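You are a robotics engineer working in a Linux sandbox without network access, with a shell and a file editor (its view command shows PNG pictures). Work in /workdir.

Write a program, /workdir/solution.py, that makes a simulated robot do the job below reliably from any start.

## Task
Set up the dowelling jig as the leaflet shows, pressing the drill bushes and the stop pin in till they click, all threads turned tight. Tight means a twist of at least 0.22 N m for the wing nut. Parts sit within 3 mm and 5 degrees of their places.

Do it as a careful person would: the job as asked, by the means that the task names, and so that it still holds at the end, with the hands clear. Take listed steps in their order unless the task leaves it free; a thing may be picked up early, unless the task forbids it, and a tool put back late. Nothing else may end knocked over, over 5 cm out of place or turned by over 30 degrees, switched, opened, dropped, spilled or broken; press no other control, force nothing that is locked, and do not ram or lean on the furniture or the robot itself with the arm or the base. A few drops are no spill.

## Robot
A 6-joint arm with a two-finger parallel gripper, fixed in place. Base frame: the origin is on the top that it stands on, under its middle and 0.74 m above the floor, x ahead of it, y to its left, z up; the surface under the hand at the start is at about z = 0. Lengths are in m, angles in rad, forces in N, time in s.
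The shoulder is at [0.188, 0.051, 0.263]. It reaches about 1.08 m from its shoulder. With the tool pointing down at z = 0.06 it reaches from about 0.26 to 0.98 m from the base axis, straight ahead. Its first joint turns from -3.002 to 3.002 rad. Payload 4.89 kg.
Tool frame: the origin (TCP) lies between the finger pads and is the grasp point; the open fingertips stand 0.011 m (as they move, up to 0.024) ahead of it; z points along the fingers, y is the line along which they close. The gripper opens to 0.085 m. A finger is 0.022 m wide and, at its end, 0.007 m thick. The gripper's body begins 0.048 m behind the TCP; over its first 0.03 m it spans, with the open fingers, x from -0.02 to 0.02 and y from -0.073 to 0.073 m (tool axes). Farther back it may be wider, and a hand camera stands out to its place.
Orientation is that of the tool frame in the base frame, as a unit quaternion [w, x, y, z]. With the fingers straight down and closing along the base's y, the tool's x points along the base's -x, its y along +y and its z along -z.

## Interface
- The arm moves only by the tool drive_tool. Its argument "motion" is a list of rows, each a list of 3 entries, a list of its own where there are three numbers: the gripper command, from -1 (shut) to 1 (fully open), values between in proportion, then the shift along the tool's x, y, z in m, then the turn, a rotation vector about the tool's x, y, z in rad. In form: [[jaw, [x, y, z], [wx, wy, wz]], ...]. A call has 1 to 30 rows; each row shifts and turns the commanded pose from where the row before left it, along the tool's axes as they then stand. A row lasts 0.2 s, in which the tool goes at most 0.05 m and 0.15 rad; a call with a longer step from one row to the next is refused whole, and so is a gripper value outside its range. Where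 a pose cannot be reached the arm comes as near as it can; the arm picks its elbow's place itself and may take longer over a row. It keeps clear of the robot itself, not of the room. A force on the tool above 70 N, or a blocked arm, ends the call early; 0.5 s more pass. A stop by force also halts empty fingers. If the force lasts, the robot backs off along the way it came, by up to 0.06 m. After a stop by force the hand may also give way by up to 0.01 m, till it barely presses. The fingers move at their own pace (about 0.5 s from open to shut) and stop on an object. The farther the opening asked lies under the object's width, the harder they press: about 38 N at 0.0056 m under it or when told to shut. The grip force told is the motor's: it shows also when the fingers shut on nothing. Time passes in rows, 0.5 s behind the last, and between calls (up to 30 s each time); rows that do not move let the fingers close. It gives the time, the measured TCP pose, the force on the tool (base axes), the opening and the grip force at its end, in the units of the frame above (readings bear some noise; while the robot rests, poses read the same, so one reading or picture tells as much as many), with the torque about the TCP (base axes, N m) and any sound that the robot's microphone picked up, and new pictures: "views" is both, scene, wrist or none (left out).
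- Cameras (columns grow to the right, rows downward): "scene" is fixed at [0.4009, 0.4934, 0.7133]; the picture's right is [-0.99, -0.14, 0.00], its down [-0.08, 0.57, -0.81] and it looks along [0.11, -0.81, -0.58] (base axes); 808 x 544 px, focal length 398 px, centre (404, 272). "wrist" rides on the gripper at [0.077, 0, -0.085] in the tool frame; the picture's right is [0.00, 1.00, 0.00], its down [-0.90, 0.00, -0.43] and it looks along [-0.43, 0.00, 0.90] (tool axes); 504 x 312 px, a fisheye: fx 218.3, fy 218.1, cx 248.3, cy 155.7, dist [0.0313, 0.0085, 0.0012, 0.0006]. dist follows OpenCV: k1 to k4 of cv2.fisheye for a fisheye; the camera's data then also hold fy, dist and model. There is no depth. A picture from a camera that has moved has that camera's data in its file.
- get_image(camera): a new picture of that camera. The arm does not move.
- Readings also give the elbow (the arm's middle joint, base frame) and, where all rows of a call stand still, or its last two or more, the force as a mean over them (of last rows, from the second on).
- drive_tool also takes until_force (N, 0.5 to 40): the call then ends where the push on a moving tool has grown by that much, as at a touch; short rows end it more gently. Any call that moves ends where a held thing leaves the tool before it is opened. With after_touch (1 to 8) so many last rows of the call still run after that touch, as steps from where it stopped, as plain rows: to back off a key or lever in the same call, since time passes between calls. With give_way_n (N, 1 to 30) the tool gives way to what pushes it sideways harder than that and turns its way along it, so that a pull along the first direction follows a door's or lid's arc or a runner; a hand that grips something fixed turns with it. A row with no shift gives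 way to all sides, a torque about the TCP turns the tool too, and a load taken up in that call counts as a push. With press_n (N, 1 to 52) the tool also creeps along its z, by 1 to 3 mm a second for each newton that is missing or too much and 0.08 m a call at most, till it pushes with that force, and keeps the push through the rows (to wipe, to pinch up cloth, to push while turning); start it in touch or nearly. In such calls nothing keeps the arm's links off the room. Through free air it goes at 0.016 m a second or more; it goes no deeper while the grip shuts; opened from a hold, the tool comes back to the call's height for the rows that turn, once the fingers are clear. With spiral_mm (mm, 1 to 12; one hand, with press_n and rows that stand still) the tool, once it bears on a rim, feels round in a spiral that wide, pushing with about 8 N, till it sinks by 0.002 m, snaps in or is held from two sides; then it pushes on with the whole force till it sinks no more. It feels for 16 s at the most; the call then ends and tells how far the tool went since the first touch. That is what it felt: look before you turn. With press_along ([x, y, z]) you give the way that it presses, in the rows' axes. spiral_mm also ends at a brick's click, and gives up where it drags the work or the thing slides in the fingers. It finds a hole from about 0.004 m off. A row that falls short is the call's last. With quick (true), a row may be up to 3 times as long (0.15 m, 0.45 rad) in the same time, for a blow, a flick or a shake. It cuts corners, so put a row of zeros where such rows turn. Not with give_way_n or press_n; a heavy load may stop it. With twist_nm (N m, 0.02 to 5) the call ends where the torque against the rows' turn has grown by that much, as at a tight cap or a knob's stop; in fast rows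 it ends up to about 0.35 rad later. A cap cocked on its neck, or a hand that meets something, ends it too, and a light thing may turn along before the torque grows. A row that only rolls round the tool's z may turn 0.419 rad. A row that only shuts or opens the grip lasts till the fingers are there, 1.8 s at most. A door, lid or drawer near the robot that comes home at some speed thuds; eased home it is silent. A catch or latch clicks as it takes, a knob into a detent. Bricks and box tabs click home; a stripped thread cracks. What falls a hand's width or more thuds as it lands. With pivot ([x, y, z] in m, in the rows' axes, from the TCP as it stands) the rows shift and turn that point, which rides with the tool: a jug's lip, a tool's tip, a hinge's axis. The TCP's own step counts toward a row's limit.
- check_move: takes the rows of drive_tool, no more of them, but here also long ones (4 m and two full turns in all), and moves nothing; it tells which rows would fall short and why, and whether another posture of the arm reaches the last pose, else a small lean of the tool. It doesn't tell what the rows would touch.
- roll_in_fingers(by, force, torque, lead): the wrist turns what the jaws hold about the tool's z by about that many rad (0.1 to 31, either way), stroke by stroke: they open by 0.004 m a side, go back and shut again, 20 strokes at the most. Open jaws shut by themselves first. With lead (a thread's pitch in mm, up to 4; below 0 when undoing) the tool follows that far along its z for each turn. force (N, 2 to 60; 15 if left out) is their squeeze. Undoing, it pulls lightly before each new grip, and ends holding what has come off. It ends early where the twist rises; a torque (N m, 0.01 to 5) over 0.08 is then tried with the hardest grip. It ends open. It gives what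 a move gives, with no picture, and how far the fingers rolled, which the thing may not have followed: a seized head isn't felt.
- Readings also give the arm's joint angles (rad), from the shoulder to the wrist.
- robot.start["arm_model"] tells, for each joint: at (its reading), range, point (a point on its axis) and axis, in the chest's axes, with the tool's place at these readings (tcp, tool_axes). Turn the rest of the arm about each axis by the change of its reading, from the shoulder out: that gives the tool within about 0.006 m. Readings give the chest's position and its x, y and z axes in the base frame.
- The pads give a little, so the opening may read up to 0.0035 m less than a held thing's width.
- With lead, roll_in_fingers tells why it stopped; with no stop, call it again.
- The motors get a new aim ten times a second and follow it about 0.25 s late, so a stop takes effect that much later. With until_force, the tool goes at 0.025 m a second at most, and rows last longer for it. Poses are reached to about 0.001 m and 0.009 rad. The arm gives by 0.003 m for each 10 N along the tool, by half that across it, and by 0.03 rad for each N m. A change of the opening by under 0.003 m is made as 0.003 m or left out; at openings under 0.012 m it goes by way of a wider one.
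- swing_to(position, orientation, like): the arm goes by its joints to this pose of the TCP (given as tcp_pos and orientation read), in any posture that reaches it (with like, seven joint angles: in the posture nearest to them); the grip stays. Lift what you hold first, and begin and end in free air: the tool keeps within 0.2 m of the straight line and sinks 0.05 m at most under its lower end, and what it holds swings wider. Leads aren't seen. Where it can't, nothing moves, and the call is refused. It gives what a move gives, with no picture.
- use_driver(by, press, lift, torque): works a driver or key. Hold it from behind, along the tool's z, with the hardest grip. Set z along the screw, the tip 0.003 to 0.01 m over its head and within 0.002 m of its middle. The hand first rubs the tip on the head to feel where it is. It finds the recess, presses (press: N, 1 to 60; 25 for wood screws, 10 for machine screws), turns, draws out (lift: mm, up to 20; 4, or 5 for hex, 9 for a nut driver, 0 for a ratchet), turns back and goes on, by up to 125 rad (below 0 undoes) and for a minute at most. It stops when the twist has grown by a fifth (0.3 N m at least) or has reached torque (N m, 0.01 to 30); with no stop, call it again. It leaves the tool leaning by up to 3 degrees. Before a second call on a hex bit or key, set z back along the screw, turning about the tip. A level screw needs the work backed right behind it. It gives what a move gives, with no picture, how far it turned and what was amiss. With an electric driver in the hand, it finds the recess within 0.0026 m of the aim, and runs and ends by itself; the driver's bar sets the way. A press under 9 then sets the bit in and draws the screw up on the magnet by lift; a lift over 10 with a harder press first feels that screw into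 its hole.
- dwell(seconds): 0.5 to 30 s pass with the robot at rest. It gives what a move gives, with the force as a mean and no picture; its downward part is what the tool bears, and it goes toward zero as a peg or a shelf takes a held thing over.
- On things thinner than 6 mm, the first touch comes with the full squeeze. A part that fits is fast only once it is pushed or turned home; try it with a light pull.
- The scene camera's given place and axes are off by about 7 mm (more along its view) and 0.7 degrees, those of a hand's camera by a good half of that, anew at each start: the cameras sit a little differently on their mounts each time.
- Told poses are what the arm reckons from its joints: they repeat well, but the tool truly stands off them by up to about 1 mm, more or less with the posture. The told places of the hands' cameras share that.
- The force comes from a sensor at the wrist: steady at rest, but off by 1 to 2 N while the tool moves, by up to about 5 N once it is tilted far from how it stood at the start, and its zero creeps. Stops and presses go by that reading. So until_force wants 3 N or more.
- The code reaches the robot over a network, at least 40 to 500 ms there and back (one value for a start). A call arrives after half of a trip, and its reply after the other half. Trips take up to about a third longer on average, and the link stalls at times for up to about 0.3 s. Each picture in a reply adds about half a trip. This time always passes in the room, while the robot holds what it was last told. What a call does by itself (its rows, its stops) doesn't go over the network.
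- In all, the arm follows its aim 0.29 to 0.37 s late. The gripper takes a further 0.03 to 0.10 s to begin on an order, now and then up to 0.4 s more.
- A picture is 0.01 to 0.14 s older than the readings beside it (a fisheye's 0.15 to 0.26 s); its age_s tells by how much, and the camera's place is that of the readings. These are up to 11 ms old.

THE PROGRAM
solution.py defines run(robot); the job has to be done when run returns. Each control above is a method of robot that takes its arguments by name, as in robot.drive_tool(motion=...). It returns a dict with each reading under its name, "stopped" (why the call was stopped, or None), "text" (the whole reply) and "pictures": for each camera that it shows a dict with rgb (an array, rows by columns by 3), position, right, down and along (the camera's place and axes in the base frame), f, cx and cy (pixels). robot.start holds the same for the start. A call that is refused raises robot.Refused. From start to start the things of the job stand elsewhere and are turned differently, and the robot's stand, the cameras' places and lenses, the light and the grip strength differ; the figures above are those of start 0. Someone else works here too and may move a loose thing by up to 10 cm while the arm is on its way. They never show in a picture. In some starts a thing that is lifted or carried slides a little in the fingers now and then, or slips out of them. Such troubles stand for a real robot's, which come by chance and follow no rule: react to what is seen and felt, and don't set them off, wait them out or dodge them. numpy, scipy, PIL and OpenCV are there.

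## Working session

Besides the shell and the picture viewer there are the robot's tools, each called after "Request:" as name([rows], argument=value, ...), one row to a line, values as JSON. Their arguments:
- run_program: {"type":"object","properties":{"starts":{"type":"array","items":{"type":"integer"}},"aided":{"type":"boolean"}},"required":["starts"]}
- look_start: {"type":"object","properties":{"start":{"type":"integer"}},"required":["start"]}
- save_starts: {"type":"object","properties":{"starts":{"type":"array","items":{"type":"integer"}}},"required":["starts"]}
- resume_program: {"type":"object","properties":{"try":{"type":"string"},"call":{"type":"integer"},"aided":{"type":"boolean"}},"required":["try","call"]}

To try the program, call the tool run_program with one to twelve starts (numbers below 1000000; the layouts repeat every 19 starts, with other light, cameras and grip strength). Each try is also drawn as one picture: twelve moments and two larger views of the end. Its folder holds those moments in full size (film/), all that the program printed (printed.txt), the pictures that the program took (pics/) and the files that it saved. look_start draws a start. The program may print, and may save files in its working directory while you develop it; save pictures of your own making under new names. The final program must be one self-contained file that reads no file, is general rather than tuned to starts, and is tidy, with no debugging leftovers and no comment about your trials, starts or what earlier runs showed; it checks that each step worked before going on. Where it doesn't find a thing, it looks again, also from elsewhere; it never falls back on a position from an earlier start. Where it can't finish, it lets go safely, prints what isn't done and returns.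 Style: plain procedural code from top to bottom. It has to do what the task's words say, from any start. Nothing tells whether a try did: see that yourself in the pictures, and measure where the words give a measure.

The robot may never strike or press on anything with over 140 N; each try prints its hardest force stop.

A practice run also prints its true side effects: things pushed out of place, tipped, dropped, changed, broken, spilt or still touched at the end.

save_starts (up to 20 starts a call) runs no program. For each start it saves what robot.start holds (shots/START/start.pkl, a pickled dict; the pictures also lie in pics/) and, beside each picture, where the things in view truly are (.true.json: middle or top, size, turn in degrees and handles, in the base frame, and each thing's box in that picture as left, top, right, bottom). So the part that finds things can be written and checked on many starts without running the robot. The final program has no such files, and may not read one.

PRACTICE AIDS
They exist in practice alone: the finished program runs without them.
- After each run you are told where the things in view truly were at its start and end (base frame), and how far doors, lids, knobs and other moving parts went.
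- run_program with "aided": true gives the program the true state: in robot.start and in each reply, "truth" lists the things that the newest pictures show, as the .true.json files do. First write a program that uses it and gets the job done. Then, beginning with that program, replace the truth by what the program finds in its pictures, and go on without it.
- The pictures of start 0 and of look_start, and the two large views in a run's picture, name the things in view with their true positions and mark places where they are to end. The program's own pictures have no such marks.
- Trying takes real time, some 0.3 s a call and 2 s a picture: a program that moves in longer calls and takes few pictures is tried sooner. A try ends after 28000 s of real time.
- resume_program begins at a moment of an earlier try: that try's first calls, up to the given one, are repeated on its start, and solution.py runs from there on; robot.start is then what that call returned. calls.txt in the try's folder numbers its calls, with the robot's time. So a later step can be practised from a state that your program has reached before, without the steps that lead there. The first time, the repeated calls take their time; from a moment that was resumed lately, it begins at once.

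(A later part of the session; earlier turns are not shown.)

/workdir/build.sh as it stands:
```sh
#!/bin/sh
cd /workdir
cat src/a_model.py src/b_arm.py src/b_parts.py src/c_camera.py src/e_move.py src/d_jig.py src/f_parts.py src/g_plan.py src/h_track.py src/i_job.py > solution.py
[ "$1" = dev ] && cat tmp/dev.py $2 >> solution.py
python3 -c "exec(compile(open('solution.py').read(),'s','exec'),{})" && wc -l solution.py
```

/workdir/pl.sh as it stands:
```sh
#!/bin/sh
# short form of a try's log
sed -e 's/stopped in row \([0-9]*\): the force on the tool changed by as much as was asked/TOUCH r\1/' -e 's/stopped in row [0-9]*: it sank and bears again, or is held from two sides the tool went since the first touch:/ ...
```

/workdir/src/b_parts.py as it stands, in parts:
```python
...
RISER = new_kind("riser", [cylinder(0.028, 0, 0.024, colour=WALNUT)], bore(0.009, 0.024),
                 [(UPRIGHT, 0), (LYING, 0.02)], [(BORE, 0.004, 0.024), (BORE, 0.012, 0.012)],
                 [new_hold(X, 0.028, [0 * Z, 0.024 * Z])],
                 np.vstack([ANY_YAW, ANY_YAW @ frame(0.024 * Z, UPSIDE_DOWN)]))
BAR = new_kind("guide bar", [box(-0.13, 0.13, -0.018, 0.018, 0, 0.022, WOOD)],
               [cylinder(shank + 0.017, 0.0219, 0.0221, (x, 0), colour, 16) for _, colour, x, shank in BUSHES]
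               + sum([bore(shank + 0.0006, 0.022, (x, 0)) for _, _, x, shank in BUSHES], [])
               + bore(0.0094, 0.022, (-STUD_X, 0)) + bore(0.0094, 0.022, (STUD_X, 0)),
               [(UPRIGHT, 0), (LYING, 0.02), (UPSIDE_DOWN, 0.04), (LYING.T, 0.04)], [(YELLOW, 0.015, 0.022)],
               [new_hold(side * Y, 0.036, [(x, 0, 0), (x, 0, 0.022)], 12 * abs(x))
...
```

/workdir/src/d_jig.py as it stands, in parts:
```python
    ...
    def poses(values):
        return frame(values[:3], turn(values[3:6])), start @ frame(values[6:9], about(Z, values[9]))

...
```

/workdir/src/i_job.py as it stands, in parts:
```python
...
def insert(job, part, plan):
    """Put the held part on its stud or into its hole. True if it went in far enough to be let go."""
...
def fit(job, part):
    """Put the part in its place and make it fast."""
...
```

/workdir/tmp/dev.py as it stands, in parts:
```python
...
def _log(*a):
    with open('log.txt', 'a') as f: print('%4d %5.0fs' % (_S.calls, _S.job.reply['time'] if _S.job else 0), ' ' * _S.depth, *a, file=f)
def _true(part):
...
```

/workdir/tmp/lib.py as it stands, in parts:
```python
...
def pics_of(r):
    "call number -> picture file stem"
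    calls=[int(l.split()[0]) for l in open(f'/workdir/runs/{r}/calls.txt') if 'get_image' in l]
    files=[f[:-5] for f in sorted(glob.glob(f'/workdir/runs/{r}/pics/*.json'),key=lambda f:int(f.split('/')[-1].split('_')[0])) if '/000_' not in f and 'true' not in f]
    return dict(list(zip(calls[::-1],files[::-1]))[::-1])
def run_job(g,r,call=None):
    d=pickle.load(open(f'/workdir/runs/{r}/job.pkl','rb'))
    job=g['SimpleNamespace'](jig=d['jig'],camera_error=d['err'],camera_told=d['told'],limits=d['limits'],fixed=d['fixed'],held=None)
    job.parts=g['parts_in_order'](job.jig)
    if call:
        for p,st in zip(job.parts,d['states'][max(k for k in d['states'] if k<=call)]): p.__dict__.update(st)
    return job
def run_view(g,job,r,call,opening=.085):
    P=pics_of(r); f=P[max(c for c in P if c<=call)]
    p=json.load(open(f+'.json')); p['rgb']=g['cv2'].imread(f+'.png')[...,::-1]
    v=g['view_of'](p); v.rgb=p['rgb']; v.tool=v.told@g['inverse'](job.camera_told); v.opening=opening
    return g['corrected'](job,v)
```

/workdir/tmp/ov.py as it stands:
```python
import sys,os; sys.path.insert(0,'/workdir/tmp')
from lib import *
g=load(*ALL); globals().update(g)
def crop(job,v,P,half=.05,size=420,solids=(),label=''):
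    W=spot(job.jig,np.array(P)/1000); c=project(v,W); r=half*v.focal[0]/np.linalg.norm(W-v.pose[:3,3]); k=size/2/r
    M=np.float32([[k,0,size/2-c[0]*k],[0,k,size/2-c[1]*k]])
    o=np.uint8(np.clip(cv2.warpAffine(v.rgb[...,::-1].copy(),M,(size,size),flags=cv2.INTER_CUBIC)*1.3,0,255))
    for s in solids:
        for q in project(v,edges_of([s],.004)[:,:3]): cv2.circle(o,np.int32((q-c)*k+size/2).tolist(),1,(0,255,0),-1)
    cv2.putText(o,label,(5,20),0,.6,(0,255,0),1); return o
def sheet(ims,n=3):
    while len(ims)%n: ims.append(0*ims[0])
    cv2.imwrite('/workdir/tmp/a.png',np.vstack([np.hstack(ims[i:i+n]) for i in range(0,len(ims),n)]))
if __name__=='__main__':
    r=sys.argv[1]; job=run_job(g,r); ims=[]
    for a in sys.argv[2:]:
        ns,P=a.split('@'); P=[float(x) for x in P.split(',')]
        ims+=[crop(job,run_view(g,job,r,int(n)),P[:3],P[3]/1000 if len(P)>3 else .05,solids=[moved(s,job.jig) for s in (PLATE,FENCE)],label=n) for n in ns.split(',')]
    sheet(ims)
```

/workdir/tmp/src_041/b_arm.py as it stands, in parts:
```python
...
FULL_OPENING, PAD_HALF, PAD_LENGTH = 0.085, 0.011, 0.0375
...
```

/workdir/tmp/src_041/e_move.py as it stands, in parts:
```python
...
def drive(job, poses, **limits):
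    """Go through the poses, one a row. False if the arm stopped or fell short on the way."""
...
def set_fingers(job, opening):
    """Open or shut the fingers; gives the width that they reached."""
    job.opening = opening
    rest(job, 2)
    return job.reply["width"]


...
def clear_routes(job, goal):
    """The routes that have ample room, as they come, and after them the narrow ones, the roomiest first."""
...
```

```bash
cd /workdir && cat > tmp/x3.py <<'E'
_tr2 = travel; _DROPPED = []; _RNG = []
def travel(job, goal):
    if job.held and job.held.kind is not BAR and not any(p is job.held for p in _DROPPED):
        if not _RNG: _RNG.append(np.random.default_rng(int(abs(job.jig[0, 3]) * 1e7)))
        legs = next(clear_routes(job, goal), None)
        if legs is None: return False
        _DROPPED.append(job.held)
        f = max(0, _RNG[0].uniform(-0.3, 1)); poses = np.concatenate(legs); drive(job, poses[:max(1, int(f * len(poses)))])
        _log('LET FALL', round(f, 2)); set_fingers(job, FULL_OPENING); set_fingers(job, 0)
        _log('fell', _true(_DROPPED[-1]) if job.robot.get_image(camera='scene') else '')
        return False
    return _tr2(job, goal)
def assemble(job):
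    for part in job.parts:
        part.fitted = part.fitted or fit(job, part)
        if not part.fitted and part.kind in (RISER, BAR):
            break
E
./build.sh dev tmp/x3.py; rm -rf runs/035_*/pics; df -h /workdir | tail -1
```

```text
1770 solution.py
/dev/vda        252G  2.4G   79G   3% /
```

Request:
run_program(starts=[7600,7601,7603,7606,7607,7608,7610,7612,7613,7614,7616,7618], aided=true)

```text
start 7600: the program ran to its end; ended at 3171 s after 1648 calls; force stops 0; side effects: none; picture: runs/043_start7600/film.png
truly, at the start (base frame, m): jig riser middle [0.739, -0.314, 0.012], turned 135.0 degrees; jig riser middle [0.807, -0.18, 0.012], turned 9.0 degrees; guide bar middle [0.656, 0.046, 0.011], turned -57.0 degrees; red drill bush middle [0.497, -0.006, 0.012], turned 10.0 degrees; yellow drill bush middle [0.427, 0.005, 0.013], turned -18.0 degrees; blue drill bush middle [0.361, -0.118, 0.016], turned 166.0 degrees; stop pin middle [0.474, -0.283, 0.009], turned -37.0 degrees; wing nut middle [0.877, -0.036, 0.009], turned 55.0 degrees; wing nut middle [0.781, -0.12, 0.009], turned -139.0 degrees
truly, at the end (base frame, m): jig riser middle [0.44, -0.202, 0.03], turned 57.0 degrees; jig riser middle [0.661, -0.202, 0.03], turned 10.0 degrees; guide bar middle [0.551, -0.202, 0.053], turned 180.0 degrees; red drill bush middle [0.599, -0.202, 0.06], turned 45.0 degrees; yellow drill bush middle [0.551, -0.202, 0.06], turned 91.0 degrees; blue drill bush middle [0.503, -0.202, 0.06], turned 134.0 degrees; stop pin middle [0.61, -0.145, 0.023], turned 140.0 degrees; wing nut middle [0.66, -0.202, 0.075], turned -25.0 degrees; wing nut middle [0.44, -0.202, 0.075], turned -133.0 degrees; jig leaflet middle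 [0.476, -0.444, 0.133], turned -177.0 degrees
The jig is set up.
real 4000 s

start 7601: the program ran to its end; ended at 1664 s after 985 calls; force stops 0; side effects: none; picture: runs/043_start7601/film.png
truly, at the start (base frame, m): jig riser middle [0.811, -0.352, 0.012], turned 19.0 degrees; jig riser middle [0.676, -0.279, 0.012], turned -152.0 degrees; guide bar middle [0.707, -0.184, 0.011], turned -46.0 degrees; red drill bush middle [0.365, 0.012, 0.012], turned 153.0 degrees; yellow drill bush middle [0.348, -0.204, 0.013], turned -52.0 degrees; blue drill bush middle [0.289, -0.14, 0.016], turned -154.0 degrees; stop pin middle [0.493, -0.014, 0.009], turned 19.0 degrees; wing nut middle [0.928, -0.459, 0.009], turned -172.0 degrees; wing nut middle [0.707, -0.462, 0.009], turned -68.0 degrees; jig leaflet middle [0.295, -0.363, 0.133], turned 132.0 degrees; layout dye tin middle [0.41, -0.69, 0.568], turned 137.0 degrees
truly, at the end (base frame, m): jig riser middle [0.451, -0.241, 0.03], turned 24.0 degrees; guide bar middle [0.53, -0.32, 0.053], turned 135.0 degrees; red drill bush middle [0.564, -0.354, 0.06], turned 106.0 degrees; yellow drill bush middle [0.53, -0.32, 0.06], turned -154.0 degrees; blue drill bush middle [0.496, -0.286, 0.06], turned 101.0 degrees; stop pin middle [0.612, -0.322, 0.023], turned 34.0 degrees; wing nut middle [0.451, -0.242, 0.075], turned -175.0 degrees; wing nut middle [0.607, -0.397, 0.075], turned -84.0 degrees; jig leaflet middle [0.295, -0.363, 0.133], turned 132.0 degrees
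The jig is set up.
real 2580 s

start 7603: the program ran to its end; ended at 1874 s after 1095 calls; force stops 0; side effects: none; picture: runs/043_start7603/film.png
truly, at the start (base frame, m): jig riser middle [0.665, -0.533, 0.012], turned 26.0 degrees; jig riser middle [0.708, -0.484, 0.012], turned 11.0 degrees; guide bar middle [0.708, -0.161, 0.011], turned -64.0 degrees; red drill bush middle [0.302, -0.195, 0.012], turned 61.0 degrees; yellow drill bush middle [0.565, -0.026, 0.013], turned 174.0 degrees; blue drill bush middle [0.526, 0.02, 0.016], turned -32.0 degrees; stop pin middle [0.491, -0.418, 0.009], turned -176.0 degrees; wing nut middle [0.865, -0.557, 0.009], turned -93.0 degrees; wing nut middle [0.857, -0.339, 0.009], turned 98.0 degrees
truly, at the end (base frame, m): jig riser middle [0.451, -0.242, 0.03], turned 1.0 degrees; guide bar middle [0.53, -0.32, 0.053], turned 135.0 degrees; red drill bush middle [0.564, -0.354, 0.06], turned -177.0 degrees; yellow drill bush middle [0.53, -0.32, 0.06], turned 45.0 degrees; blue drill bush middle [0.496, -0.285, 0.06], turned -65.0 degrees; stop pin middle [0.612, -0.322, 0.023], turned 95.0 degrees; wing nut middle [0.451, -0.242, 0.075], turned -54.0 degrees; wing nut middle [0.607, -0.397, 0.075], turned 92.0 degrees; jig leaflet middle [0.371, -0.55, 0.133], turned 128.0 degrees
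The jig is set up.
real 3327 s

start 7606: the program ran to its end; ended at 2543 s after 1394 calls; force stops 0; side effects: none; picture: runs/043_start7606/film.png
truly, at the start (base frame, m): jig riser middle [0.192, -0.83, 0.012], turned 175.0 degrees; jig riser middle [0.13, -0.835, 0.012], turned -64.0 degrees; guide bar middle [0.289, -0.6, 0.011], turned -90.0 degrees; red drill bush middle [0.218, -0.218, 0.012], turned 68.0 degrees; yellow drill bush middle [0.251, -0.581, 0.013], turned -89.0 degrees; blue drill bush middle [0.379, -0.537, 0.016], turned -62.0 degrees; stop pin middle [0.297, -0.314, 0.009], turned -60.0 degrees; wing nut middle [0.152, -0.924, 0.009], turned -29.0 degrees; wing nut middle [0.301, -0.798, 0.009], turned 176.0 degrees
truly, at the end (base frame, m): guide bar middle [0.147, -0.6, 0.053], turned 90.0 degrees; red drill bush middle [0.148, -0.648, 0.06], turned -121.0 degrees; yellow drill bush middle [0.147, -0.6, 0.06], turned -58.0 degrees; blue drill bush middle [0.147, -0.552, 0.06], turned -41.0 degrees; stop pin middle [0.204, -0.66, 0.023], turned -31.0 degrees; wing nut middle [0.147, -0.49, 0.075], turned 121.0 degrees; wing nut middle [0.147, -0.71, 0.075], turned -50.0 degrees; jig leaflet middle [-0.116, -0.549, 0.133], turned 96.0 degrees
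The jig is set up.
real 4371 s

start 7607: the program ran to its end; ended at 2781 s after 1745 calls; force stops 0; side effects: none; picture: runs/043_start7607/film.png
truly, at the start (base frame, m): jig riser middle [0.478, 0.055, 0.012], turned -63.0 degrees; jig riser middle [0.297, -0.084, 0.012], turned 52.0 degrees; guide bar middle [0.515, -0.185, 0.011], turned -176.0 degrees; red drill bush middle [0.719, -0.229, 0.012], turned -66.0 degrees; yellow drill bush middle [0.792, 0.046, 0.013], turned -149.0 degrees; blue drill bush middle [0.874, 0.042, 0.016], turned -55.0 degrees; stop pin middle [0.941, -0.194, 0.009], turned 27.0 degrees; wing nut middle [0.411, 0.055, 0.009], turned -147.0 degrees; wing nut middle [0.368, -0.308, 0.009], turned 113.0 degrees
truly, at the end (base frame, m): jig riser middle [0.49, -0.048, 0.03], turned -68.0 degrees; jig riser middle [0.71, -0.048, 0.03], turned -108.0 degrees; guide bar middle [0.6, -0.048, 0.053], turned 0.0 degrees; red drill bush middle [0.552, -0.048, 0.06], turned 92.0 degrees; yellow drill bush middle [0.6, -0.048, 0.06], turned 6.0 degrees; blue drill bush middle [0.648, -0.048, 0.06], turned -47.0 degrees; stop pin middle [0.54, -0.105, 0.023], turned -38.0 degrees; wing nut middle [0.49, -0.048, 0.075], turned -158.0 degrees; wing nut middle [0.71, -0.048, 0.075], turned 38.0 degrees; jig leaflet middle [0.5, 0.229, 0.133], turned 7.0 degrees
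The jig is set up.
real 4601 s

start 7608: the program ran to its end; ended at 2171 s after 1321 calls; force stops 0; side effects: none; picture: runs/043_start7608/film.png
truly, at the start (base frame, m): jig riser middle [0.394, 0.073, 0.012], turned 168.0 degrees; jig riser middle [0.295, -0.212, 0.012], turned 77.0 degrees; guide bar middle [0.439, -0.368, 0.011], turned -81.0 degrees; red drill bush middle [0.683, -0.348, 0.012], turned 19.0 degrees; yellow drill bush middle [0.792, -0.397, 0.02], turned -178.0 degrees; blue drill bush middle [0.724, -0.556, 0.016], turned -55.0 degrees; stop pin middle [0.746, -0.487, 0.009], turned 45.0 degrees; wing nut middle [0.246, -0.117, 0.009], turned 53.0 degrees; wing nut middle [0.407, -0.009, 0.009], turned -77.0 degrees; jig leaflet middle [0.738, 0.027, 0.133], turned -33.0 degrees; layout dye tin middle [0.721, 0.195, 0.568], turned -43.0 degrees; dry lube tin middle [0.603, 0.314, 0.603], turned -48.0 degrees
truly, at the end (base frame, m): jig riser middle [0.525, -0.097, 0.03], turned 123.0 degrees; guide bar middle [0.603, -0.176, 0.053], turned -45.0 degrees; red drill bush middle [0.569, -0.142, 0.06], turned -103.0 degrees; yellow drill bush middle [0.603, -0.176, 0.06], turned -106.0 degrees; blue drill bush middle [0.637, -0.21, 0.06], turned -57.0 degrees; stop pin middle [0.52, -0.173, 0.023], turned -76.0 degrees; wing nut middle [0.68, -0.253, 0.075], turned 40.0 degrees; wing nut middle [0.577, -0.186, 0.027], turned -97.0 degrees; jig leaflet middle [0.738, 0.027, 0.133], turned -33.0 degrees
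Not done: wing nut.
real 4171 s

start 7610: the program ran to its end; ended at 4079 s after 2075 calls; force stops 0; side effects: none; picture: runs/043_start7610/film.png
truly, at the start (base frame, m): jig riser middle [0.49, -0.105, 0.012], turned -108.0 degrees; jig riser middle [0.865, -0.106, 0.012], turned -157.0 degrees; guide bar middle [0.577, -0.156, 0.011], turned 0.0 degrees; red drill bush middle [0.356, -0.42, 0.012], turned -78.0 degrees; yellow drill bush middle [0.369, -0.076, 0.013], turned -67.0 degrees; blue drill bush middle [0.54, -0.4, 0.016], turned -33.0 degrees; stop pin middle [0.643, -0.091, 0.009], turned 122.0 degrees; wing nut middle [0.93, -0.388, 0.009], turned 123.0 degrees; wing nut middle [0.926, -0.277, 0.009], turned -156.0 degrees
truly, at the end (base frame, m): jig riser middle [0.489, -0.302, 0.03], turned -81.0 degrees; jig riser middle [0.711, -0.302, 0.03], turned -180.0 degrees; guide bar middle [0.6, -0.301, 0.053], turned -180.0 degrees; red drill bush middle [0.648, -0.301, 0.06], turned 96.0 degrees; yellow drill bush middle [0.6, -0.301, 0.06], turned 103.0 degrees; blue drill bush middle [0.552, -0.302, 0.06], turned -6.0 degrees; stop pin middle [0.66, -0.245, 0.023], turned -65.0 degrees; wing nut middle [0.71, -0.302, 0.075], turned 107.0 degrees; jig leaflet middle [0.656, -0.541, 0.133], turned 178.0 degrees
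Not done: wing nut.
real 7407 s

start 7612: the program ran to its end; ended at 1712 s after 1050 calls; force stops 0; side effects: none; picture: runs/043_start7612/film.png
truly, at the start (base frame, m): jig riser middle [0.375, -0.068, 0.012], turned 80.0 degrees; jig riser middle [0.406, -0.135, 0.012], turned -69.0 degrees; guide bar middle [0.563, -0.542, 0.011], turned 153.0 degrees; red drill bush middle [0.491, -0.366, 0.012], turned 132.0 degrees; yellow drill bush middle [0.83, -0.441, 0.013], turned -151.0 degrees; blue drill bush middle [0.791, -0.351, 0.016], turned 85.0 degrees; stop pin middle [0.776, -0.6, 0.009], turned 165.0 degrees; wing nut middle [0.34, -0.23, 0.009], turned 85.0 degrees; wing nut middle [0.416, -0.245, 0.009], turned 17.0 degrees
truly, at the end (base frame, m): jig riser middle [0.526, -0.168, 0.03], turned 82.0 degrees; guide bar middle [0.602, -0.246, 0.053], turned -45.0 degrees; red drill bush middle [0.568, -0.212, 0.06], turned -107.0 degrees; yellow drill bush middle [0.602, -0.246, 0.06], turned 153.0 degrees; blue drill bush middle [0.636, -0.28, 0.06], turned 105.0 degrees; stop pin middle [0.52, -0.244, 0.023], turned 111.0 degrees; wing nut middle [0.68, -0.324, 0.075], turned 82.0 degrees; wing nut middle [0.525, -0.168, 0.075], turned 66.0 degrees; jig leaflet middle [0.706, -0.015, 0.133], turned -34.0 degrees
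The jig is set up.
real 3170 s

start 7613: the program ran to its end; ended at 1869 s after 1215 calls; force stops 0; side effects: none; picture: runs/043_start7613/film.png
truly, at the start (base frame, m): jig riser middle [0.334, 0.104, 0.012], turned -155.0 degrees; jig riser middle [0.408, -0.162, 0.012], turned -179.0 degrees; guide bar middle [0.486, -0.371, 0.011], turned -50.0 degrees; red drill bush middle [0.647, -0.459, 0.012], turned 36.0 degrees; yellow drill bush middle [0.648, -0.098, 0.013], turned 77.0 degrees; blue drill bush middle [0.849, -0.318, 0.016], turned 117.0 degrees; stop pin middle [0.751, -0.512, 0.009], turned -70.0 degrees; wing nut middle [0.283, -0.264, 0.009], turned -67.0 degrees; wing nut middle [0.483, 0.018, 0.009], turned -78.0 degrees; jig leaflet middle [0.793, 0.008, 0.133], turned -36.0 degrees
truly, at the end (base frame, m): jig riser middle [0.525, -0.098, 0.03], turned 178.0 degrees; jig riser middle [0.681, -0.253, 0.03], turned 32.0 degrees; guide bar middle [0.603, -0.176, 0.053], turned -45.0 degrees; red drill bush middle [0.569, -0.142, 0.06], turned 119.0 degrees; yellow drill bush middle [0.603, -0.176, 0.06], turned 174.0 degrees; blue drill bush middle [0.637, -0.21, 0.06], turned 120.0 degrees; stop pin middle [0.52, -0.173, 0.023], turned -136.0 degrees; wing nut middle [0.525, -0.098, 0.075], turned 179.0 degrees; wing nut middle [0.68, -0.253, 0.075], turned -100.0 degrees; jig leaflet middle [0.793, 0.008, 0.133], turned -36.0 degrees
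The jig is set up.
real 2818 s

start 7614: the program ran to its end; ended at 1886 s after 1077 calls; force stops 0; side effects: none; picture: runs/043_start7614/film.png
truly, at the start (base frame, m): jig riser middle [1.026, -0.184, 0.012], turned 68.0 degrees; jig riser middle [0.861, -0.256, 0.012], turned -137.0 degrees; guide bar middle [0.654, -0.007, 0.011], turned -2.0 degrees; red drill bush middle [0.591, -0.096, 0.012], turned -68.0 degrees; yellow drill bush middle [0.405, -0.437, 0.013], turned -135.0 degrees; blue drill bush middle [0.361, -0.349, 0.016], turned -41.0 degrees; stop pin middle [0.482, -0.083, 0.009], turned -99.0 degrees; wing nut middle [0.94, -0.291, 0.009], turned 167.0 degrees; wing nut middle [0.629, -0.152, 0.009], turned -169.0 degrees; jig leaflet middle [0.719, -0.49, 0.133], turned -171.0 degrees
truly, at the end (base frame, m): jig riser middle [0.71, -0.252, 0.03], turned 57.0 degrees; jig riser middle [0.49, -0.252, 0.03], turned -165.0 degrees; guide bar middle [0.601, -0.253, 0.053], turned -180.0 degrees; red drill bush middle [0.649, -0.253, 0.06], turned -60.0 degrees; yellow drill bush middle [0.601, -0.253, 0.06], turned -53.0 degrees; blue drill bush middle [0.553, -0.253, 0.06], turned -152.0 degrees; stop pin middle [0.66, -0.195, 0.023], turned 78.0 degrees; wing nut middle [0.49, -0.252, 0.075], turned -128.0 degrees; wing nut middle [0.633, -0.221, 0.026], turned 156.0 degrees; jig leaflet middle [0.719, -0.49, 0.133], turned -171.0 degrees
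Not done: wing nut.
real 4122 s

start 7616: the program ran to its end; ended at 627 s after 370 calls; force stops 0; side effects: none; picture: runs/043_start7616/film.png
truly, at the start (base frame, m): jig riser middle [0.686, -0.264, 0.012], turned -54.0 degrees; jig riser middle [0.981, -0.057, 0.012], turned 129.0 degrees; guide bar middle [0.757, 0.079, 0.011], turned -174.0 degrees; red drill bush middle [0.367, 0.054, 0.012], turned -116.0 degrees; yellow drill bush middle [0.383, -0.303, 0.013], turned -37.0 degrees; blue drill bush middle [0.44, 0.042, 0.016], turned -61.0 degrees; stop pin middle [0.414, -0.147, 0.009], turned -77.0 degrees; wing nut middle [1.036, -0.21, 0.009], turned -72.0 degrees; wing nut middle [0.827, -0.068, 0.009], turned 54.0 degrees; jig leaflet middle [0.686, -0.419, 0.133], turned 177.0 degrees
truly, at the end (base frame, m): jig riser middle [0.548, -0.287, 0.014], turned 11.0 degrees; jig riser middle [0.71, -0.152, 0.03], turned -106.0 degrees; guide bar middle [0.757, 0.079, 0.011], turned -174.0 degrees; red drill bush middle [0.367, 0.054, 0.012], turned -116.0 degrees; yellow drill bush middle [0.383, -0.303, 0.013], turned -37.0 degrees; blue drill bush middle [0.44, 0.042, 0.016], turned -61.0 degrees; stop pin middle [0.414, -0.147, 0.009], turned -77.0 degrees; wing nut middle [1.036, -0.21, 0.009], turned -72.0 degrees; wing nut middle [0.827, -0.068, 0.009], turned 54.0 degrees
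Not done: riser, guide bar, wing nut, wing nut, red bush, yellow bush, blue bush, stop pin.
real 1826 s

start 7618: the program ran to its end; ended at 1799 s after 1054 calls; force stops 0; side effects: none; picture: runs/043_start7618/film.png
truly, at the start (base frame, m): jig riser middle [0.656, -0.112, 0.012], turned -81.0 degrees; jig riser middle [0.783, -0.124, 0.012], turned -12.0 degrees; guide bar middle [0.545, 0.026, 0.011], turned 93.0 degrees; red drill bush middle [0.476, -0.067, 0.012], turned -93.0 degrees; yellow drill bush middle [0.4, -0.363, 0.013], turned -57.0 degrees; blue drill bush middle [0.34, -0.422, 0.016], turned -91.0 degrees; stop pin middle [0.404, -0.064, 0.009], turned 33.0 degrees; wing nut middle [0.798, -0.291, 0.009], turned -92.0 degrees; wing nut middle [0.661, -0.332, 0.009], turned 160.0 degrees
truly, at the end (base frame, m): jig riser middle [0.44, -0.251, 0.03], turned -43.0 degrees; guide bar middle [0.551, -0.252, 0.053], turned 180.0 degrees; red drill bush middle [0.599, -0.252, 0.06], turned -17.0 degrees; yellow drill bush middle [0.551, -0.252, 0.06], turned -38.0 degrees; blue drill bush middle [0.503, -0.251, 0.06], turned -57.0 degrees; stop pin middle [0.61, -0.195, 0.023], turned 28.0 degrees; wing nut middle [0.66, -0.252, 0.075], turned -81.0 degrees; wing nut middle [0.44, -0.252, 0.075], turned -110.0 degrees; jig leaflet middle [0.599, -0.521, 0.133], turned 173.0 degrees
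The jig is set up.
real 3289 s
```

```bash
cd /workdir; for s in 7608 7614 7616; do echo "=== $s"; ./pl.sh 043_start$s 150 | grep -v -e CHK -e " \. {}" -e "travel failed" | awk '/> fit/{buf=""} {buf=buf"\n"$0} /fit .* False/{print buf}' | head -60; done
```

```text
=== 7608

 246   354s  > fit wing nut
 258   367s    inspect wing nut 0.57 n2 J[-255.5    3.4    9. ] tilt 90 | err [ 0.4 -0.2  0. ] tt 90 dyaw -1.2
 258   367s   plan_grasp wing nut direct False hold 0 tilt 0/90 open 12  
 269   390s   pick wing nut True J[-256.3    3.2   69. ] tilt 90 | err [-0.4  0.2  0. ] tt 91 dyaw -0.8 sc 0.56
 270   394s    LET FALL 0.41
 273   396s    fell J[-136.9  -30.2   68.8] tilt 66 | err [-30.6   9.2  41.8] tt 90 dyaw -0.9
 273   396s    carried False held False
 276   401s   set_down wing nut None J[-136.9  -30.2   68.8] tilt 66 | err [-30.6   9.2  41.8] tt 90 dyaw -0.9 
 286   418s    inspect wing nut 0.00 n0 no pose
 301   446s    candidates wing nut 1  
 316   494s    inspect wing nut 0.43 n3 J[-108.7  -14.5   27. ] tilt 90 | err [ 0.5  0.4 -0. ] tt 90 dyaw -1.3
 316   494s   plan_grasp wing nut direct False hold 5 tilt 32/90 open 5  
 325   507s    . {uf: 5} z 77.1 F [0.5, -2.0, 0.2] Tz 0.13 w 26.8 q 0.79 TOUCH r3
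 328   512s   pick wing nut False J[-108.8  -14.5   27. ] tilt 90 | err [ 0.5  0.5 -0. ] tt 90 dyaw -1.0 sc 0.46
 343   531s    inspect wing nut 0.40 n3 J[-109.1  -14.2   27. ] tilt 90 | err [ 0.5  0.9 -0. ] tt 90 dyaw -1.4
 343   531s   plan_grasp wing nut direct False hold 5 tilt 62/90 open 5  
 358   558s   pick wing nut False J[-109.   -14.3   27. ] tilt 90 | err [-4.5  1.8 -0. ] tt 90 dyaw -0.3 sc 0.44
 374   576s    inspect wing nut 0.41 n3 J[-104.6  -11.3   27. ] tilt 90 | err [ 0.7  0.7 -0. ] tt 90 dyaw -1.5
 374   576s   plan_grasp wing nut None  
 379   587s    . {uf: 4} z 59.7 F [0.9, 0.0, 1.6] Tz 0.0 w 0.0 q 0.21 TOUCH r23
 380   592s    . {pn: 4} z 59.6 F [1.4, 0.5, 1.4] Tz 0.0 w 0.0 q 0.19 
 382   599s   drag_free wing nut None J[-69.6 -11.3  27. ] tilt 90 | err [ 10.4 -11.   -0. ] tt 90 dyaw -1.5 
 397   626s    inspect wing nut 0.43 n3 J[-85.3 -10.9  27. ] tilt 90 | err [-0.4  0.5 -0. ] tt 90 dyaw -0.0
 397   626s   plan_grasp wing nut None  
 402   637s    . {uf: 4} z 59.7 F [0.9, -0.2, 1.2] Tz 0.02 w 0.0 q -0.07 TOUCH r23
 403   643s    . {pn: 4} z 60.0 F [-1.2, 1.5, 6.2] Tz 0.01 w 0.0 q -0.08 
 405   649s   drag_free wing nut None J[-50.3 -10.9  27. ] tilt 90 | err [  9.4 -10.3  -0. ] tt 90 dyaw -0.0 
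 420   666s    inspect wing nut 0.42 n3 J[-64.5 -10.8  27. ] tilt 90 | err [-0.6 -0.2 -0. ] tt 90 dyaw 0.1
 420   666s   plan_grasp wing nut None  
 427   681s    . {uf: 4} z 59.7 F [1.2, -0.5, 1.4] Tz 0.03 w 0.0 q -0.07 TOUCH r23
 428   686s    . {pn: 4} z 57.1 F [-7.1, -2.5, 3.8] Tz 0.0 w 0.0 q -0.07 
 430   692s   drag_free wing nut None J[-30.7  -1.7  27. ] tilt 90 | err [ 26.7 -15.7  -0. ] tt 90 dyaw -0.9 
 440   712s    inspect wing nut 0.00 n0 no pose
 455   741s    candidates wing nut 5  
 474   810s    inspect wing nut 0.33 n3 J[-60.   -9.8  27. ] tilt 90 | err [ 0.3 -0.6 -0. ] tt 90 dyaw -1.0
 489   853s    inspect wing nut 0.41 n3 J[-60.4  -9.5  27. ] tilt 90 | err [ 0.2 -0.2 -0. ] tt 90 dyaw -0.9
 489   853s   plan_grasp wing nut None  
 494   860s    . {uf: 4} z 59.8 F [0.9, -0.3, 1.6] Tz -0.01 w 0.0 q 0.19 TOUCH r23
 495   866s    . {pn: 4} z 58.7 F [-10.7, -3.7, 3.5] Tz 0.11 w 0.0 q 0.19 
 497   872s   drag_free wing nut None J[-26.6  -0.5  27. ] tilt 90 | err [ 21.5 -13.7  -0. ] tt 90 dyaw 0.1 
 512   900s    inspect wing nut 0.00 n0 no pose
 527   926s    candidates wing nut 4  
 542   980s    inspect wing nut 0.38 n3 J[-51.3  -6.3  27. ] tilt 90 | err [-0.1 -0.4 -0. ] tt 90 dyaw 2.1
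 542   980s   plan_grasp wing nut None  
 547   989s    . {uf: 4} z 59.7 F [-0.4, 0.0, 1.0] Tz 0.03 w 0.0 q 0.20 TOUCH r23
 548   994s    . {pn: 4} z 60.1 F [-1.6, 0.8, 4.3] Tz 0.0 w 0.0 q 0.18 
 550  1000s   drag_free wing nut None J[-16.3  -6.3  27. ] tilt 90 | err [ 7.7 -8.1 -0. ] tt 90 dyaw 1.1 
 565  1016s    inspect wing nut 0.44 n3 J[-27.8  -6.4  27. ] tilt 90 | err [-0.5 -0.  -0. ] tt 90 dyaw 0.4
 565  1016s   plan_grasp wing nut None  
 570  1028s    . {uf: 4} z 59.7 F [-0.1, -0.2, 1.0] Tz 0.01 w 0.0 q 0.19 TOUCH r23
 571  1033s    . {pn: 4} z 59.7 F [-17.8, -5.3, 4.2] Tz 0.2 w 0.0 q 0.18 
 573  1039s   drag_free wing nut None J[ 6.   2.6 27. ] tilt 90 | err [14.8 -8.5 -0. ] tt 90 dyaw 0.4 
 588  1060s    inspect wing nut 0.41 n3 J[-10.2  -2.1  27. ] tilt 90 | err [-0.  -0.4 -0. ] tt 90 dyaw 1.2
 588  1060s   plan_grasp wing nut None  
 588  1060s   drag_free wing nut None J[-10.2  -2.1  27. ] tilt 90 | err [-0.  -0.4 -0. ] tt 90 dyaw 1.2 
 588  1060s  fit wing nut False J[-10.2  -2.1  27. ] tilt 90 | err [-0.  -0.4 -0. ] tt 90 dyaw 1.2 
=== 7614

 239   385s  > fit wing nut
 251   401s    inspect wing nut 0.65 n2 J[-28.9 -77.    9. ] tilt 90 | err [0.  0.5 0. ] tt 90 dyaw -0.3
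 251   401s   plan_grasp wing nut direct True hold 0 tilt 38/53 open 12  
 263   420s    . {uf: 5} z 22.6 F [-0.9, -0.2, 1.0] Tz 0.09 w 54.9 q -2.08 TOUCH r19
 266   429s   pick wing nut True J[-29.3 -77.   69.1] tilt 90 | err [0.4 0.5 0.1] tt 90 dyaw 0.5 sc 0.68
 267   432s    LET FALL 0.41
 270   436s    fell J[-51.9 -48.  113.3] tilt 80 | err [19.1 40.6 87.3] tt 122 dyaw -4.9
 270   436s    carried False held False
 270   436s   insert wing nut False J[-51.9 -48.  113.3] tilt 80 | err [19.1 40.6 87.3] tt 122 dyaw -4.9 
 283   459s    inspect wing nut 0.00 n0 no pose
 298   489s    candidates wing nut 2  
 308   539s    inspect wing nut 0.00 n0 no pose
 318   576s    inspect wing nut 0.00 n0 no pose
 358   640s    candidates wing nut 0  
 434   760s    candidates wing nut 1  
 449   817s    inspect wing nut 0.28 n3 J[45.4 21.2 73.2] tilt 90 | err [-78.1 -28.8  47.2] tt 122 dyaw 12.1
 449   817s   locate wing nut False no pose 
 449   817s  fit wing nut False no pose 
=== 7616

 147   247s  > fit riser
 159   263s    inspect riser 0.54 n2 J[-86.1 135.5  12. ] tilt 0 | err [ 0.3  0.9 -0. ] tt 0
 159   263s   plan_grasp riser direct True hold 0 tilt 0/0 open 12  
 171   288s   pick riser True J[-85.9 135.3  71.6] tilt 0 | err [ 0.1  1.1 -0.4] tt 1 sc 0.54
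 172   291s    LET FALL 0.41
 175   294s    fell J[-35.7 103.9 113.4] tilt 0 | err [-74.2 -79.5  83.4] tt 0
 175   294s    carried False held False
 175   294s   insert riser False J[-35.7 103.9 113.4] tilt 0 | err [-74.2 -79.5  83.4] tt 0 
 188   311s    inspect riser 0.00 n0 no pose
 203   326s    candidates riser 5  
 218   367s    inspect riser 0.27 n3 J[ 52.7 158.7  14. ] tilt 90 | err [-0.5  0.7  0. ] tt 90
 235   399s    inspect riser 0.00 n0 no pose
 240   406s    inspect riser 0.00 n0 no pose
 280   454s    candidates riser 0  
 356   579s    candidates riser 2  
 361   617s    inspect riser 0.00 n0 no pose
 366   622s    inspect riser 0.00 n0 no pose
 366   622s   locate riser False no pose 
 366   622s  fit riser False no pose 
```

```bash
cd /workdir && for s in 7610; do echo "=== $s"; ./pl.sh 043_start$s 140 | grep -v -e CHK -e " \. {" -e "travel failed" | awk '/> fit/{buf=""} {buf=buf"\n"$0} /fit .* False/{print buf}' | head -64; done; for s in 00 01 03 06 07 08 10 12 13 14 18; do ./pl.sh 043_start76$s | awk -v s=$s '/> fit/{c=$1;n=0} /plan_grasp/{n++} /s  fit /{if(n>4||$1-c>300) print s,$4,$5,$6,"calls",c,$1,"plans",n}'; done; python3 - <<'E'
import sys; sys.path.insert(0,'/workdir/tmp')
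from ov import *
ims=[]
for r,lo,hi,P in (('043_start7614',284,299,(-33,-7,26)),('043_start7616',204,219,(53,159,14))):
    job=run_job(g,r)
    ims+=[crop(job,run_view(g,job,r,c),P,.06,label=str(c)) for c in pics_of(r) if lo<c<hi]
sheet(ims)
E
```

```text
=== 7610

 621  1013s  > fit wing nut
 631  1025s    inspect wing nut 0.56 n2 J[-325.8   -1.8    9. ] tilt 90 | err [-0.3  0.3  0. ] tt 90 dyaw -0.6
 631  1025s   plan_grasp wing nut direct True hold 0 tilt 38/53 open 12  
 642  1046s   pick wing nut True J[-326.2   -1.4   64.8] tilt 90 | err [-0.9  1.  -0.2] tt 90 dyaw -0.2 sc 0.49
 644  1056s    LET FALL 0.78
 647  1059s    fell J[ 33.9  38.3 152.5] tilt 20 | err [  7.9  17.  121.5] tt 59 dyaw -83.1
 647  1059s    carried False held False
 647  1059s   insert wing nut False J[ 33.9  38.3 152.5] tilt 20 | err [  7.9  17.  121.5] tt 59 dyaw -83.1 
 665  1082s    inspect wing nut 0.30 n3 J[47.3 31.  73.3] tilt 90 | err [-5.4 24.3 42.3] tt 59 dyaw -6.2
 680  1115s    candidates wing nut 2  
 695  1167s    inspect wing nut 0.26 n3 J[43.1 20.9 73.3] tilt 90 | err [-1.3 34.4 42.3] tt 59 dyaw -75.4
 705  1194s    inspect wing nut 0.00 n0 no pose
 745  1244s    candidates wing nut 1  
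 760  1300s    inspect wing nut 0.00 n0 no pose
 836  1396s    candidates wing nut 2  
 852  1463s    inspect wing nut 0.28 n3 J[43.  49.8 39.6] tilt 87 | err [-1.2  5.5  8.6] tt 59 dyaw -11.0
 867  1508s    inspect wing nut 0.29 n3 J[47.9 31.3 73.3] tilt 90 | err [-6.  24.  42.3] tt 59 dyaw 52.6
 867  1508s   plan_grasp wing nut direct False hold 4 tilt 17/73 open 12  
 873  1532s   pick wing nut False J[47.3 31.  73.3] tilt 90 | err [-5.4 24.3 42.3] tt 59 dyaw -6.2 sc 0.14
 888  1557s    inspect wing nut 0.24 n3 J[54.3 39.1 29.2] tilt 76 | err [-12.5  16.2  -1.8] tt 59 dyaw -77.2
 903  1581s    candidates wing nut 3  
 919  1651s    inspect wing nut 0.28 n3 J[41.8 55.2 29.9] tilt 67 | err [-0.1  0.1 -1.1] tt 59 dyaw -0.1
 929  1684s    inspect wing nut 0.00 n0 no pose
 939  1710s    inspect wing nut 0.00 n0 no pose
 979  1760s    candidates wing nut 2  
 994  1818s    inspect wing nut 0.25 n3 J[44.8 18.6 73.3] tilt 90 | err [-2.9 36.7 42.3] tt 59 dyaw 13.1
1009  1862s    inspect wing nut 0.44 n3 J[43.7 53.7 34.5] tilt 90 | err [-2.   1.6  3.5] tt 59 dyaw -2.3
1009  1862s   plan_grasp wing nut None  
1017  1896s   drag_free wing nut None J[13.5 36.1 34.5] tilt 90 | err [33.4  9.1  5.5] tt 76 dyaw 15.7 
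1032  1928s    inspect wing nut 0.00 n0 no pose
1047  1952s    candidates wing nut 1  
1062  2003s    inspect wing nut 0.00 n0 no pose
1102  2054s    candidates wing nut 1  
1117  2109s    inspect wing nut 0.46 n3 J[46.2 42.3 32.1] tilt 79 | err [0.6 3.  3.1] tt 76 dyaw -12.3
1117  2109s   plan_grasp wing nut None  
1125  2140s   drag_free wing nut None J[21.5 17.5 32.1] tilt 79 | err [25.4 27.7  3.1] tt 76 dyaw -12.3 
1140  2167s    inspect wing nut 0.00 n0 no pose
1155  2190s    candidates wing nut 3  
1170  2252s    inspect wing nut 0.37 n3 J[45.5 41.3 35.5] tilt 94 | err [-155.7  -17.   -39.5] tt 0 dyaw 24.5
1170  2252s   plan_grasp wing nut None  
1178  2281s   drag_free wing nut None J[20.8 16.5 35.5] tilt 94 | err [-130.9    7.7  -39.5] tt 0 dyaw 24.5 
1193  2307s    inspect wing nut 0.00 n0 no pose
1208  2332s    candidates wing nut 1  
1223  2390s    inspect wing nut 0.38 n3 J[48.8 44.2 31.4] tilt 95 | err [-2.   1.1  2.4] tt 76 dyaw 2.4
1223  2390s   plan_grasp wing nut None  
1231  2424s   drag_free wing nut None J[24.1 19.4 31.4] tilt 95 | err [22.8 25.9  2.4] tt 76 dyaw 2.4 
1246  2450s    inspect wing nut 0.35 n3 J[44.7 40.4 36. ] tilt 64 | err [2.1 4.9 7. ] tt 76 dyaw -24.7
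1261  2472s    candidates wing nut 2  
1276  2522s    inspect wing nut 0.30 n3 J[47.3 44.7 27. ] tilt 90 | err [-0.4  0.6 -2. ] tt 76 dyaw 3.6
1286  2554s    inspect wing nut 0.00 n0 no pose
1326  2606s    candidates wing nut 1  
1341  2660s    inspect wing nut 0.41 n3 J[25.2 45.8 36.9] tilt 79 | err [21.6 -0.5  7.9] tt 76 dyaw 53.5
1341  2660s   plan_grasp wing nut None  
1349  2694s   drag_free wing nut None J[ 7.8 15.4 36.9] tilt 79 | err [39.1 29.8  7.9] tt 76 dyaw 53.5 
1359  2710s    inspect wing nut 0.00 n0 no pose
1374  2730s    candidates wing nut 2  
1389  2787s    inspect wing nut 0.31 n3 J[48.1 45.  29.9] tilt 83 | err [-1.3  0.3  0.9] tt 76 dyaw -0.4
1401  2822s    inspect wing nut 0.00 n0 no pose
1441  2874s    candidates wing nut 1  
1456  2931s    inspect wing nut 0.44 n3 J[45.4 41.1 34.9] tilt 89 | err [1.5 4.2 5.9] tt 76 dyaw -17.9
1456  2931s   plan_grasp wing nut None  
1464  2960s   drag_free wing nut None J[20.7 16.3 34.9] tilt 89 | err [26.2 28.9  5.9] tt 76 dyaw -17.9 
1479  2986s    inspect wing nut 0.00 n0 no pose
00 riser True J[110.9 calls 167 569 plans 4
00 blue bush True calls 1114 1435 plans 8
00 stop pin True calls 1435 1644 plans 5
06 wing nut True calls 415 789 plans 3
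06 red bush True calls 789 1006 plans 5
07 stop pin True calls 1199 1741 plans 3
08 wing nut False calls 246 588 plans 10
10 wing nut False calls 621 1690 plans 10
```

View /workdir/tmp/a.png

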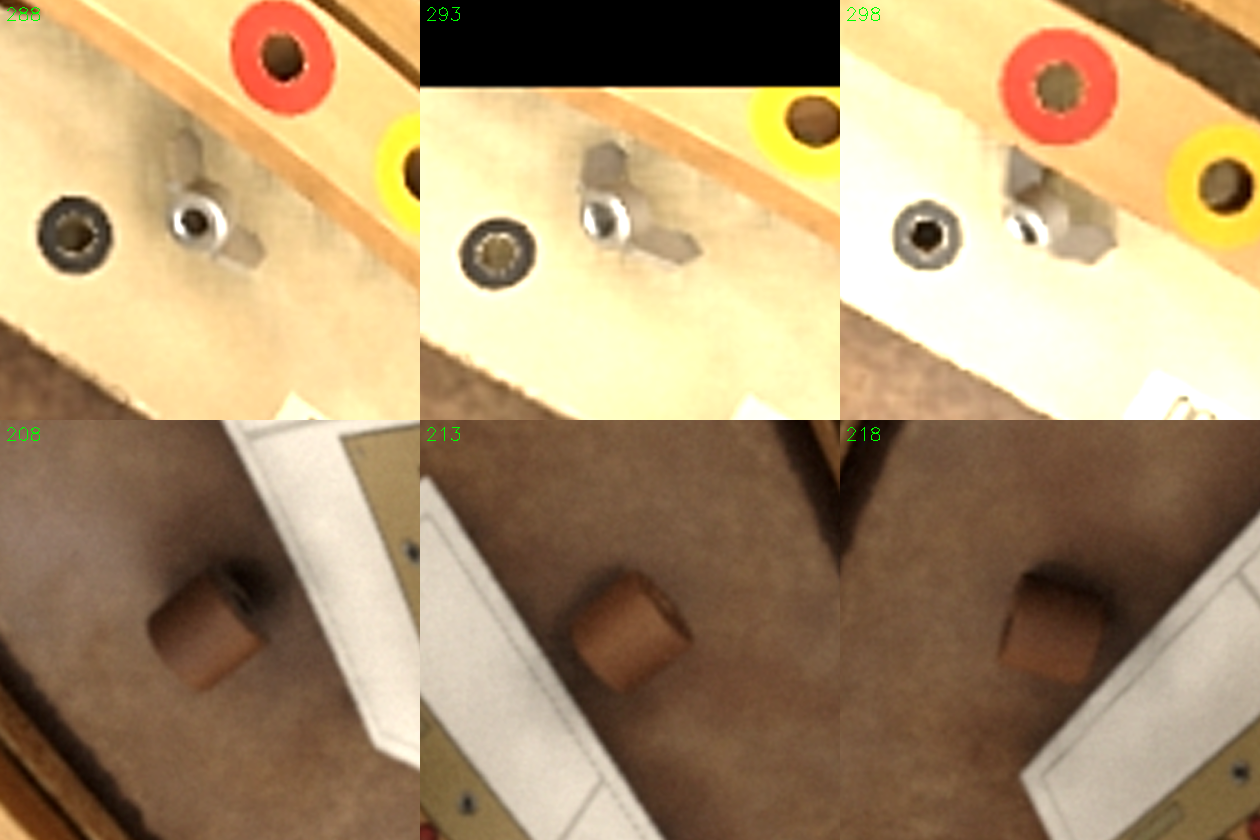

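```bash
cd /workdir && f(){ ./pl.sh 043_start$1 135 | grep -v -e CHK -e " \. {" -e "travel failed" -e carried | awk -v a=$2 -v b=$3 '$1>a && $1<=b' | sed 's/^ *\([0-9]*\) *[0-9]*s */\1 /'; echo; }; f 7600 185 520; f 7600 1125 1410; f 7607 1225 1700
```

```text
189 candidates riser 7  
205 inspect riser 0.28 n3 J[-159.1  145.8   14. ] tilt 90 | err [0.3 0.1 0. ] tt 90
215 inspect riser 0.43 n2 J[-158.5  145.6   14. ] tilt 90 | err [-0.3  0.3  0. ] tt 90
215 plan_grasp riser direct True hold 0 tilt 45/45 open 12  
229 pick riser True J[-158.8  146.1   73.9] tilt 90 | err [-0.  -0.2 -0.1] tt 90 sc 0.49
230 LET FALL 0
233 fell J[-158.8  146.1   84.1] tilt 90 | err [  48.  -122.2   54.1] tt 0
233 insert riser False J[-158.8  146.1   84.1] tilt 90 | err [  48.  -122.2   54.1] tt 0 
246 inspect riser 0.00 n0 no pose
261 candidates riser 5  
271 inspect riser 0.38 n2 J[-371.2  -21.4   14. ] tilt 90 | err [-0.8 -0.6  0. ] tt 90
271 plan_grasp riser direct True hold 0 tilt 30/60 open 12  
282 pick riser True J[-371.7  -21.1   73.7] tilt 90 | err [-0.3  0.1 -0.3] tt 90 sc 0.32
285 insert riser False J[-182.7   26.9  110.8] tilt 62 | err [71.8 -3.  80.8] tt 0 
298 inspect riser 0.00 n0 no pose
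313 candidates riser 8  
328 inspect riser 0.00 n0 no pose
338 inspect riser 0.00 n0 no pose
348 inspect riser 0.00 n0 no pose
388 candidates riser 3  
403 inspect riser 0.32 n3 J[-184.8  165.6   13.7] tilt 81 | err [ 1.  -0.7 -0.3] tt 90
410 inspect riser 0.00 n0 no pose
417 inspect riser 0.00 n0 no pose
498 candidates riser 1  
513 inspect riser 0.33 n3 J[-183.8  165.1   14. ] tilt 90 | err [-0.  -0.2  0. ] tt 90
513 plan_grasp riser direct False hold 0 tilt 33/60 open 5  

1137 pick blue bush False J[189.7 -60.   76. ] tilt 0 | err [-4.6 25.7 62. ] tt 90 sc 0.56
1145 inspect blue bush 0.00 n0 no pose
1160 candidates blue bush 1  
1172 inspect blue bush 0.51 n2 J[193.7 -29.4  14. ] tilt 90 | err [-0.6  0.  -0. ] tt 90
1172 plan_grasp blue bush direct False hold 5 tilt 11/101 open 5  
1183 pick blue bush False J[193.4 -30.2  73.7] tilt 90 | err [-14.3 -16.1  61.7] tt 72 sc 0.54
1201 inspect blue bush 0.00 n0 no pose
1216 candidates blue bush 1  
1231 inspect blue bush 0.47 n3 J[179.4 -45.7  12.3] tilt 73 | err [-0.4 -0.6  0.3] tt 72
1231 plan_grasp blue bush direct False hold 5 tilt 6/79 open 12  
1243 pick blue bush False J[179.6 -47.3  72.4] tilt 73 | err [-3.5 -3.1 60.4] tt 71 sc 0.53
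1261 inspect blue bush 0.48 n3 J[176.3 -50.1  12.3] tilt 73 | err [-0.2 -0.2  0.3] tt 71
1261 plan_grasp blue bush direct False hold 5 tilt 6/79 open 12  
1273 pick blue bush True J[175.2 -51.2  71.4] tilt 73 | err [-0.2  0.9 -2.6] tt 86 sc 0.53
1274 LET FALL 0.47
1277 fell J[ 82.4 -84.4  71. ] tilt 78 | err [-0.4 -6.9 59. ] tt 71
1280 set_down blue bush None J[ 82.4 -84.4  71. ] tilt 78 | err [-0.4 -6.9 59. ] tt 71 
1290 inspect blue bush 0.44 n2 J[ 82.4 -93.4  14. ] tilt 90 | err [-0.4  2.2  2. ] tt 71
1290 plan_grasp blue bush direct False hold 0 tilt 0/90 open 12  
1301 pick blue bush True J[ 83.8 -93.4  73.7] tilt 90 | err [-0.8  2.1  1.7] tt 73 sc 0.39
1311 set_down blue bush None J[ -29.9 -170.3   13.9] tilt 90 | err [-1.1  2.1  1.9] tt 73 
1326 inspect blue bush 0.51 n3 J[ -31.2 -168.1   12.3] tilt 73 | err [ 0.2 -0.1  0.3] tt 73
1326 plan_grasp blue bush direct True hold 0 tilt 28/45 open 12  
1338 pick blue bush False J[ -31.3 -167.9   71.6] tilt 73 | err [-18.8  45.7  55.6] tt 180 sc 0.56
1346 inspect blue bush 0.00 n0 no pose
1361 candidates blue bush 1  
1371 inspect blue bush 0.57 n2 J[ -49.6 -121.5   16. ] tilt 180 | err [-0.5 -0.7  0. ] tt 180
1371 plan_grasp blue bush direct False hold 0 tilt 60/120 open 12  
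1382 pick blue bush True J[ -49.9 -121.7   75.6] tilt 180 | err [-0.1 -0.5 -0.4] tt 180 sc 0.61
1392 set_down blue bush None J[ -60.1 -170.1   13.4] tilt 90 | err [ 0.1 -0.1 -0.6] tt 90 
1402 inspect blue bush 0.53 n2 J[ -59.9 -170.    14. ] tilt 90 | err [-0.2 -0.2 -0. ] tt 90
1402 plan_grasp blue bush direct True hold 0 tilt 30/60 open 12  

1226 fell J[-47.3 -35.5  53.3] tilt 3 | err [-1.   0.9 16.3] tt 1
1235 insert stop pin False J[-56.  -36.6  41.8] tilt 0 | err [ 6.3 -5.2 13.8] tt 9 
1253 inspect stop pin 0.33 n3 J[-59.  -31.   25.2] tilt 17 | err [ 3.3  0.3 -2.8] tt 9
1268 candidates stop pin 4  
1283 inspect stop pin 0.33 n3 J[-59.7 -33.9  24.1] tilt 19 | err [ 2.6 -2.5 -3.9] tt 9
1293 inspect stop pin 0.00 n0 no pose
1298 inspect stop pin 0.00 n0 no pose
1338 candidates stop pin 2  
1353 inspect stop pin 0.31 n3 J[-61.4 -29.9  27.2] tilt 7 | err [ 1.   1.5 -0.8] tt 9
1368 inspect stop pin 0.00 n0 no pose
1443 candidates stop pin 2  
1458 inspect stop pin 0.30 n3 J[-63.2 -30.6  27.8] tilt 4 | err [-0.9  0.7 -0.2] tt 9
1468 inspect stop pin 0.00 n0 no pose
1468 plan_grasp stop pin direct True hold 0 tilt 6/15 open 12  
1474 pick stop pin False J[-59.7 -33.9  24.1] tilt 19 | err [ 2.6 -2.5 -3.9] tt 9 sc 0.38
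1489 inspect stop pin 0.34 n3 J[-63.  -29.8  26.7] tilt 5 | err [-0.7  1.6 -1.3] tt 9
1504 candidates stop pin 3  
1514 inspect stop pin 0.00 n0 no pose
1529 inspect stop pin 0.34 n3 J[-63.  -33.9  25.4] tilt 15 | err [-0.7 -2.5 -2.6] tt 9
1544 inspect stop pin 0.00 n0 no pose
1584 candidates stop pin 2  
1599 inspect stop pin 0.00 n0 no pose
1609 inspect stop pin 0.00 n0 no pose
1684 candidates stop pin 2  
1699 inspect stop pin 0.28 n3 J[-63.4 -30.3  27.5] tilt 3 | err [-1.   1.1 -0.5] tt 9
```

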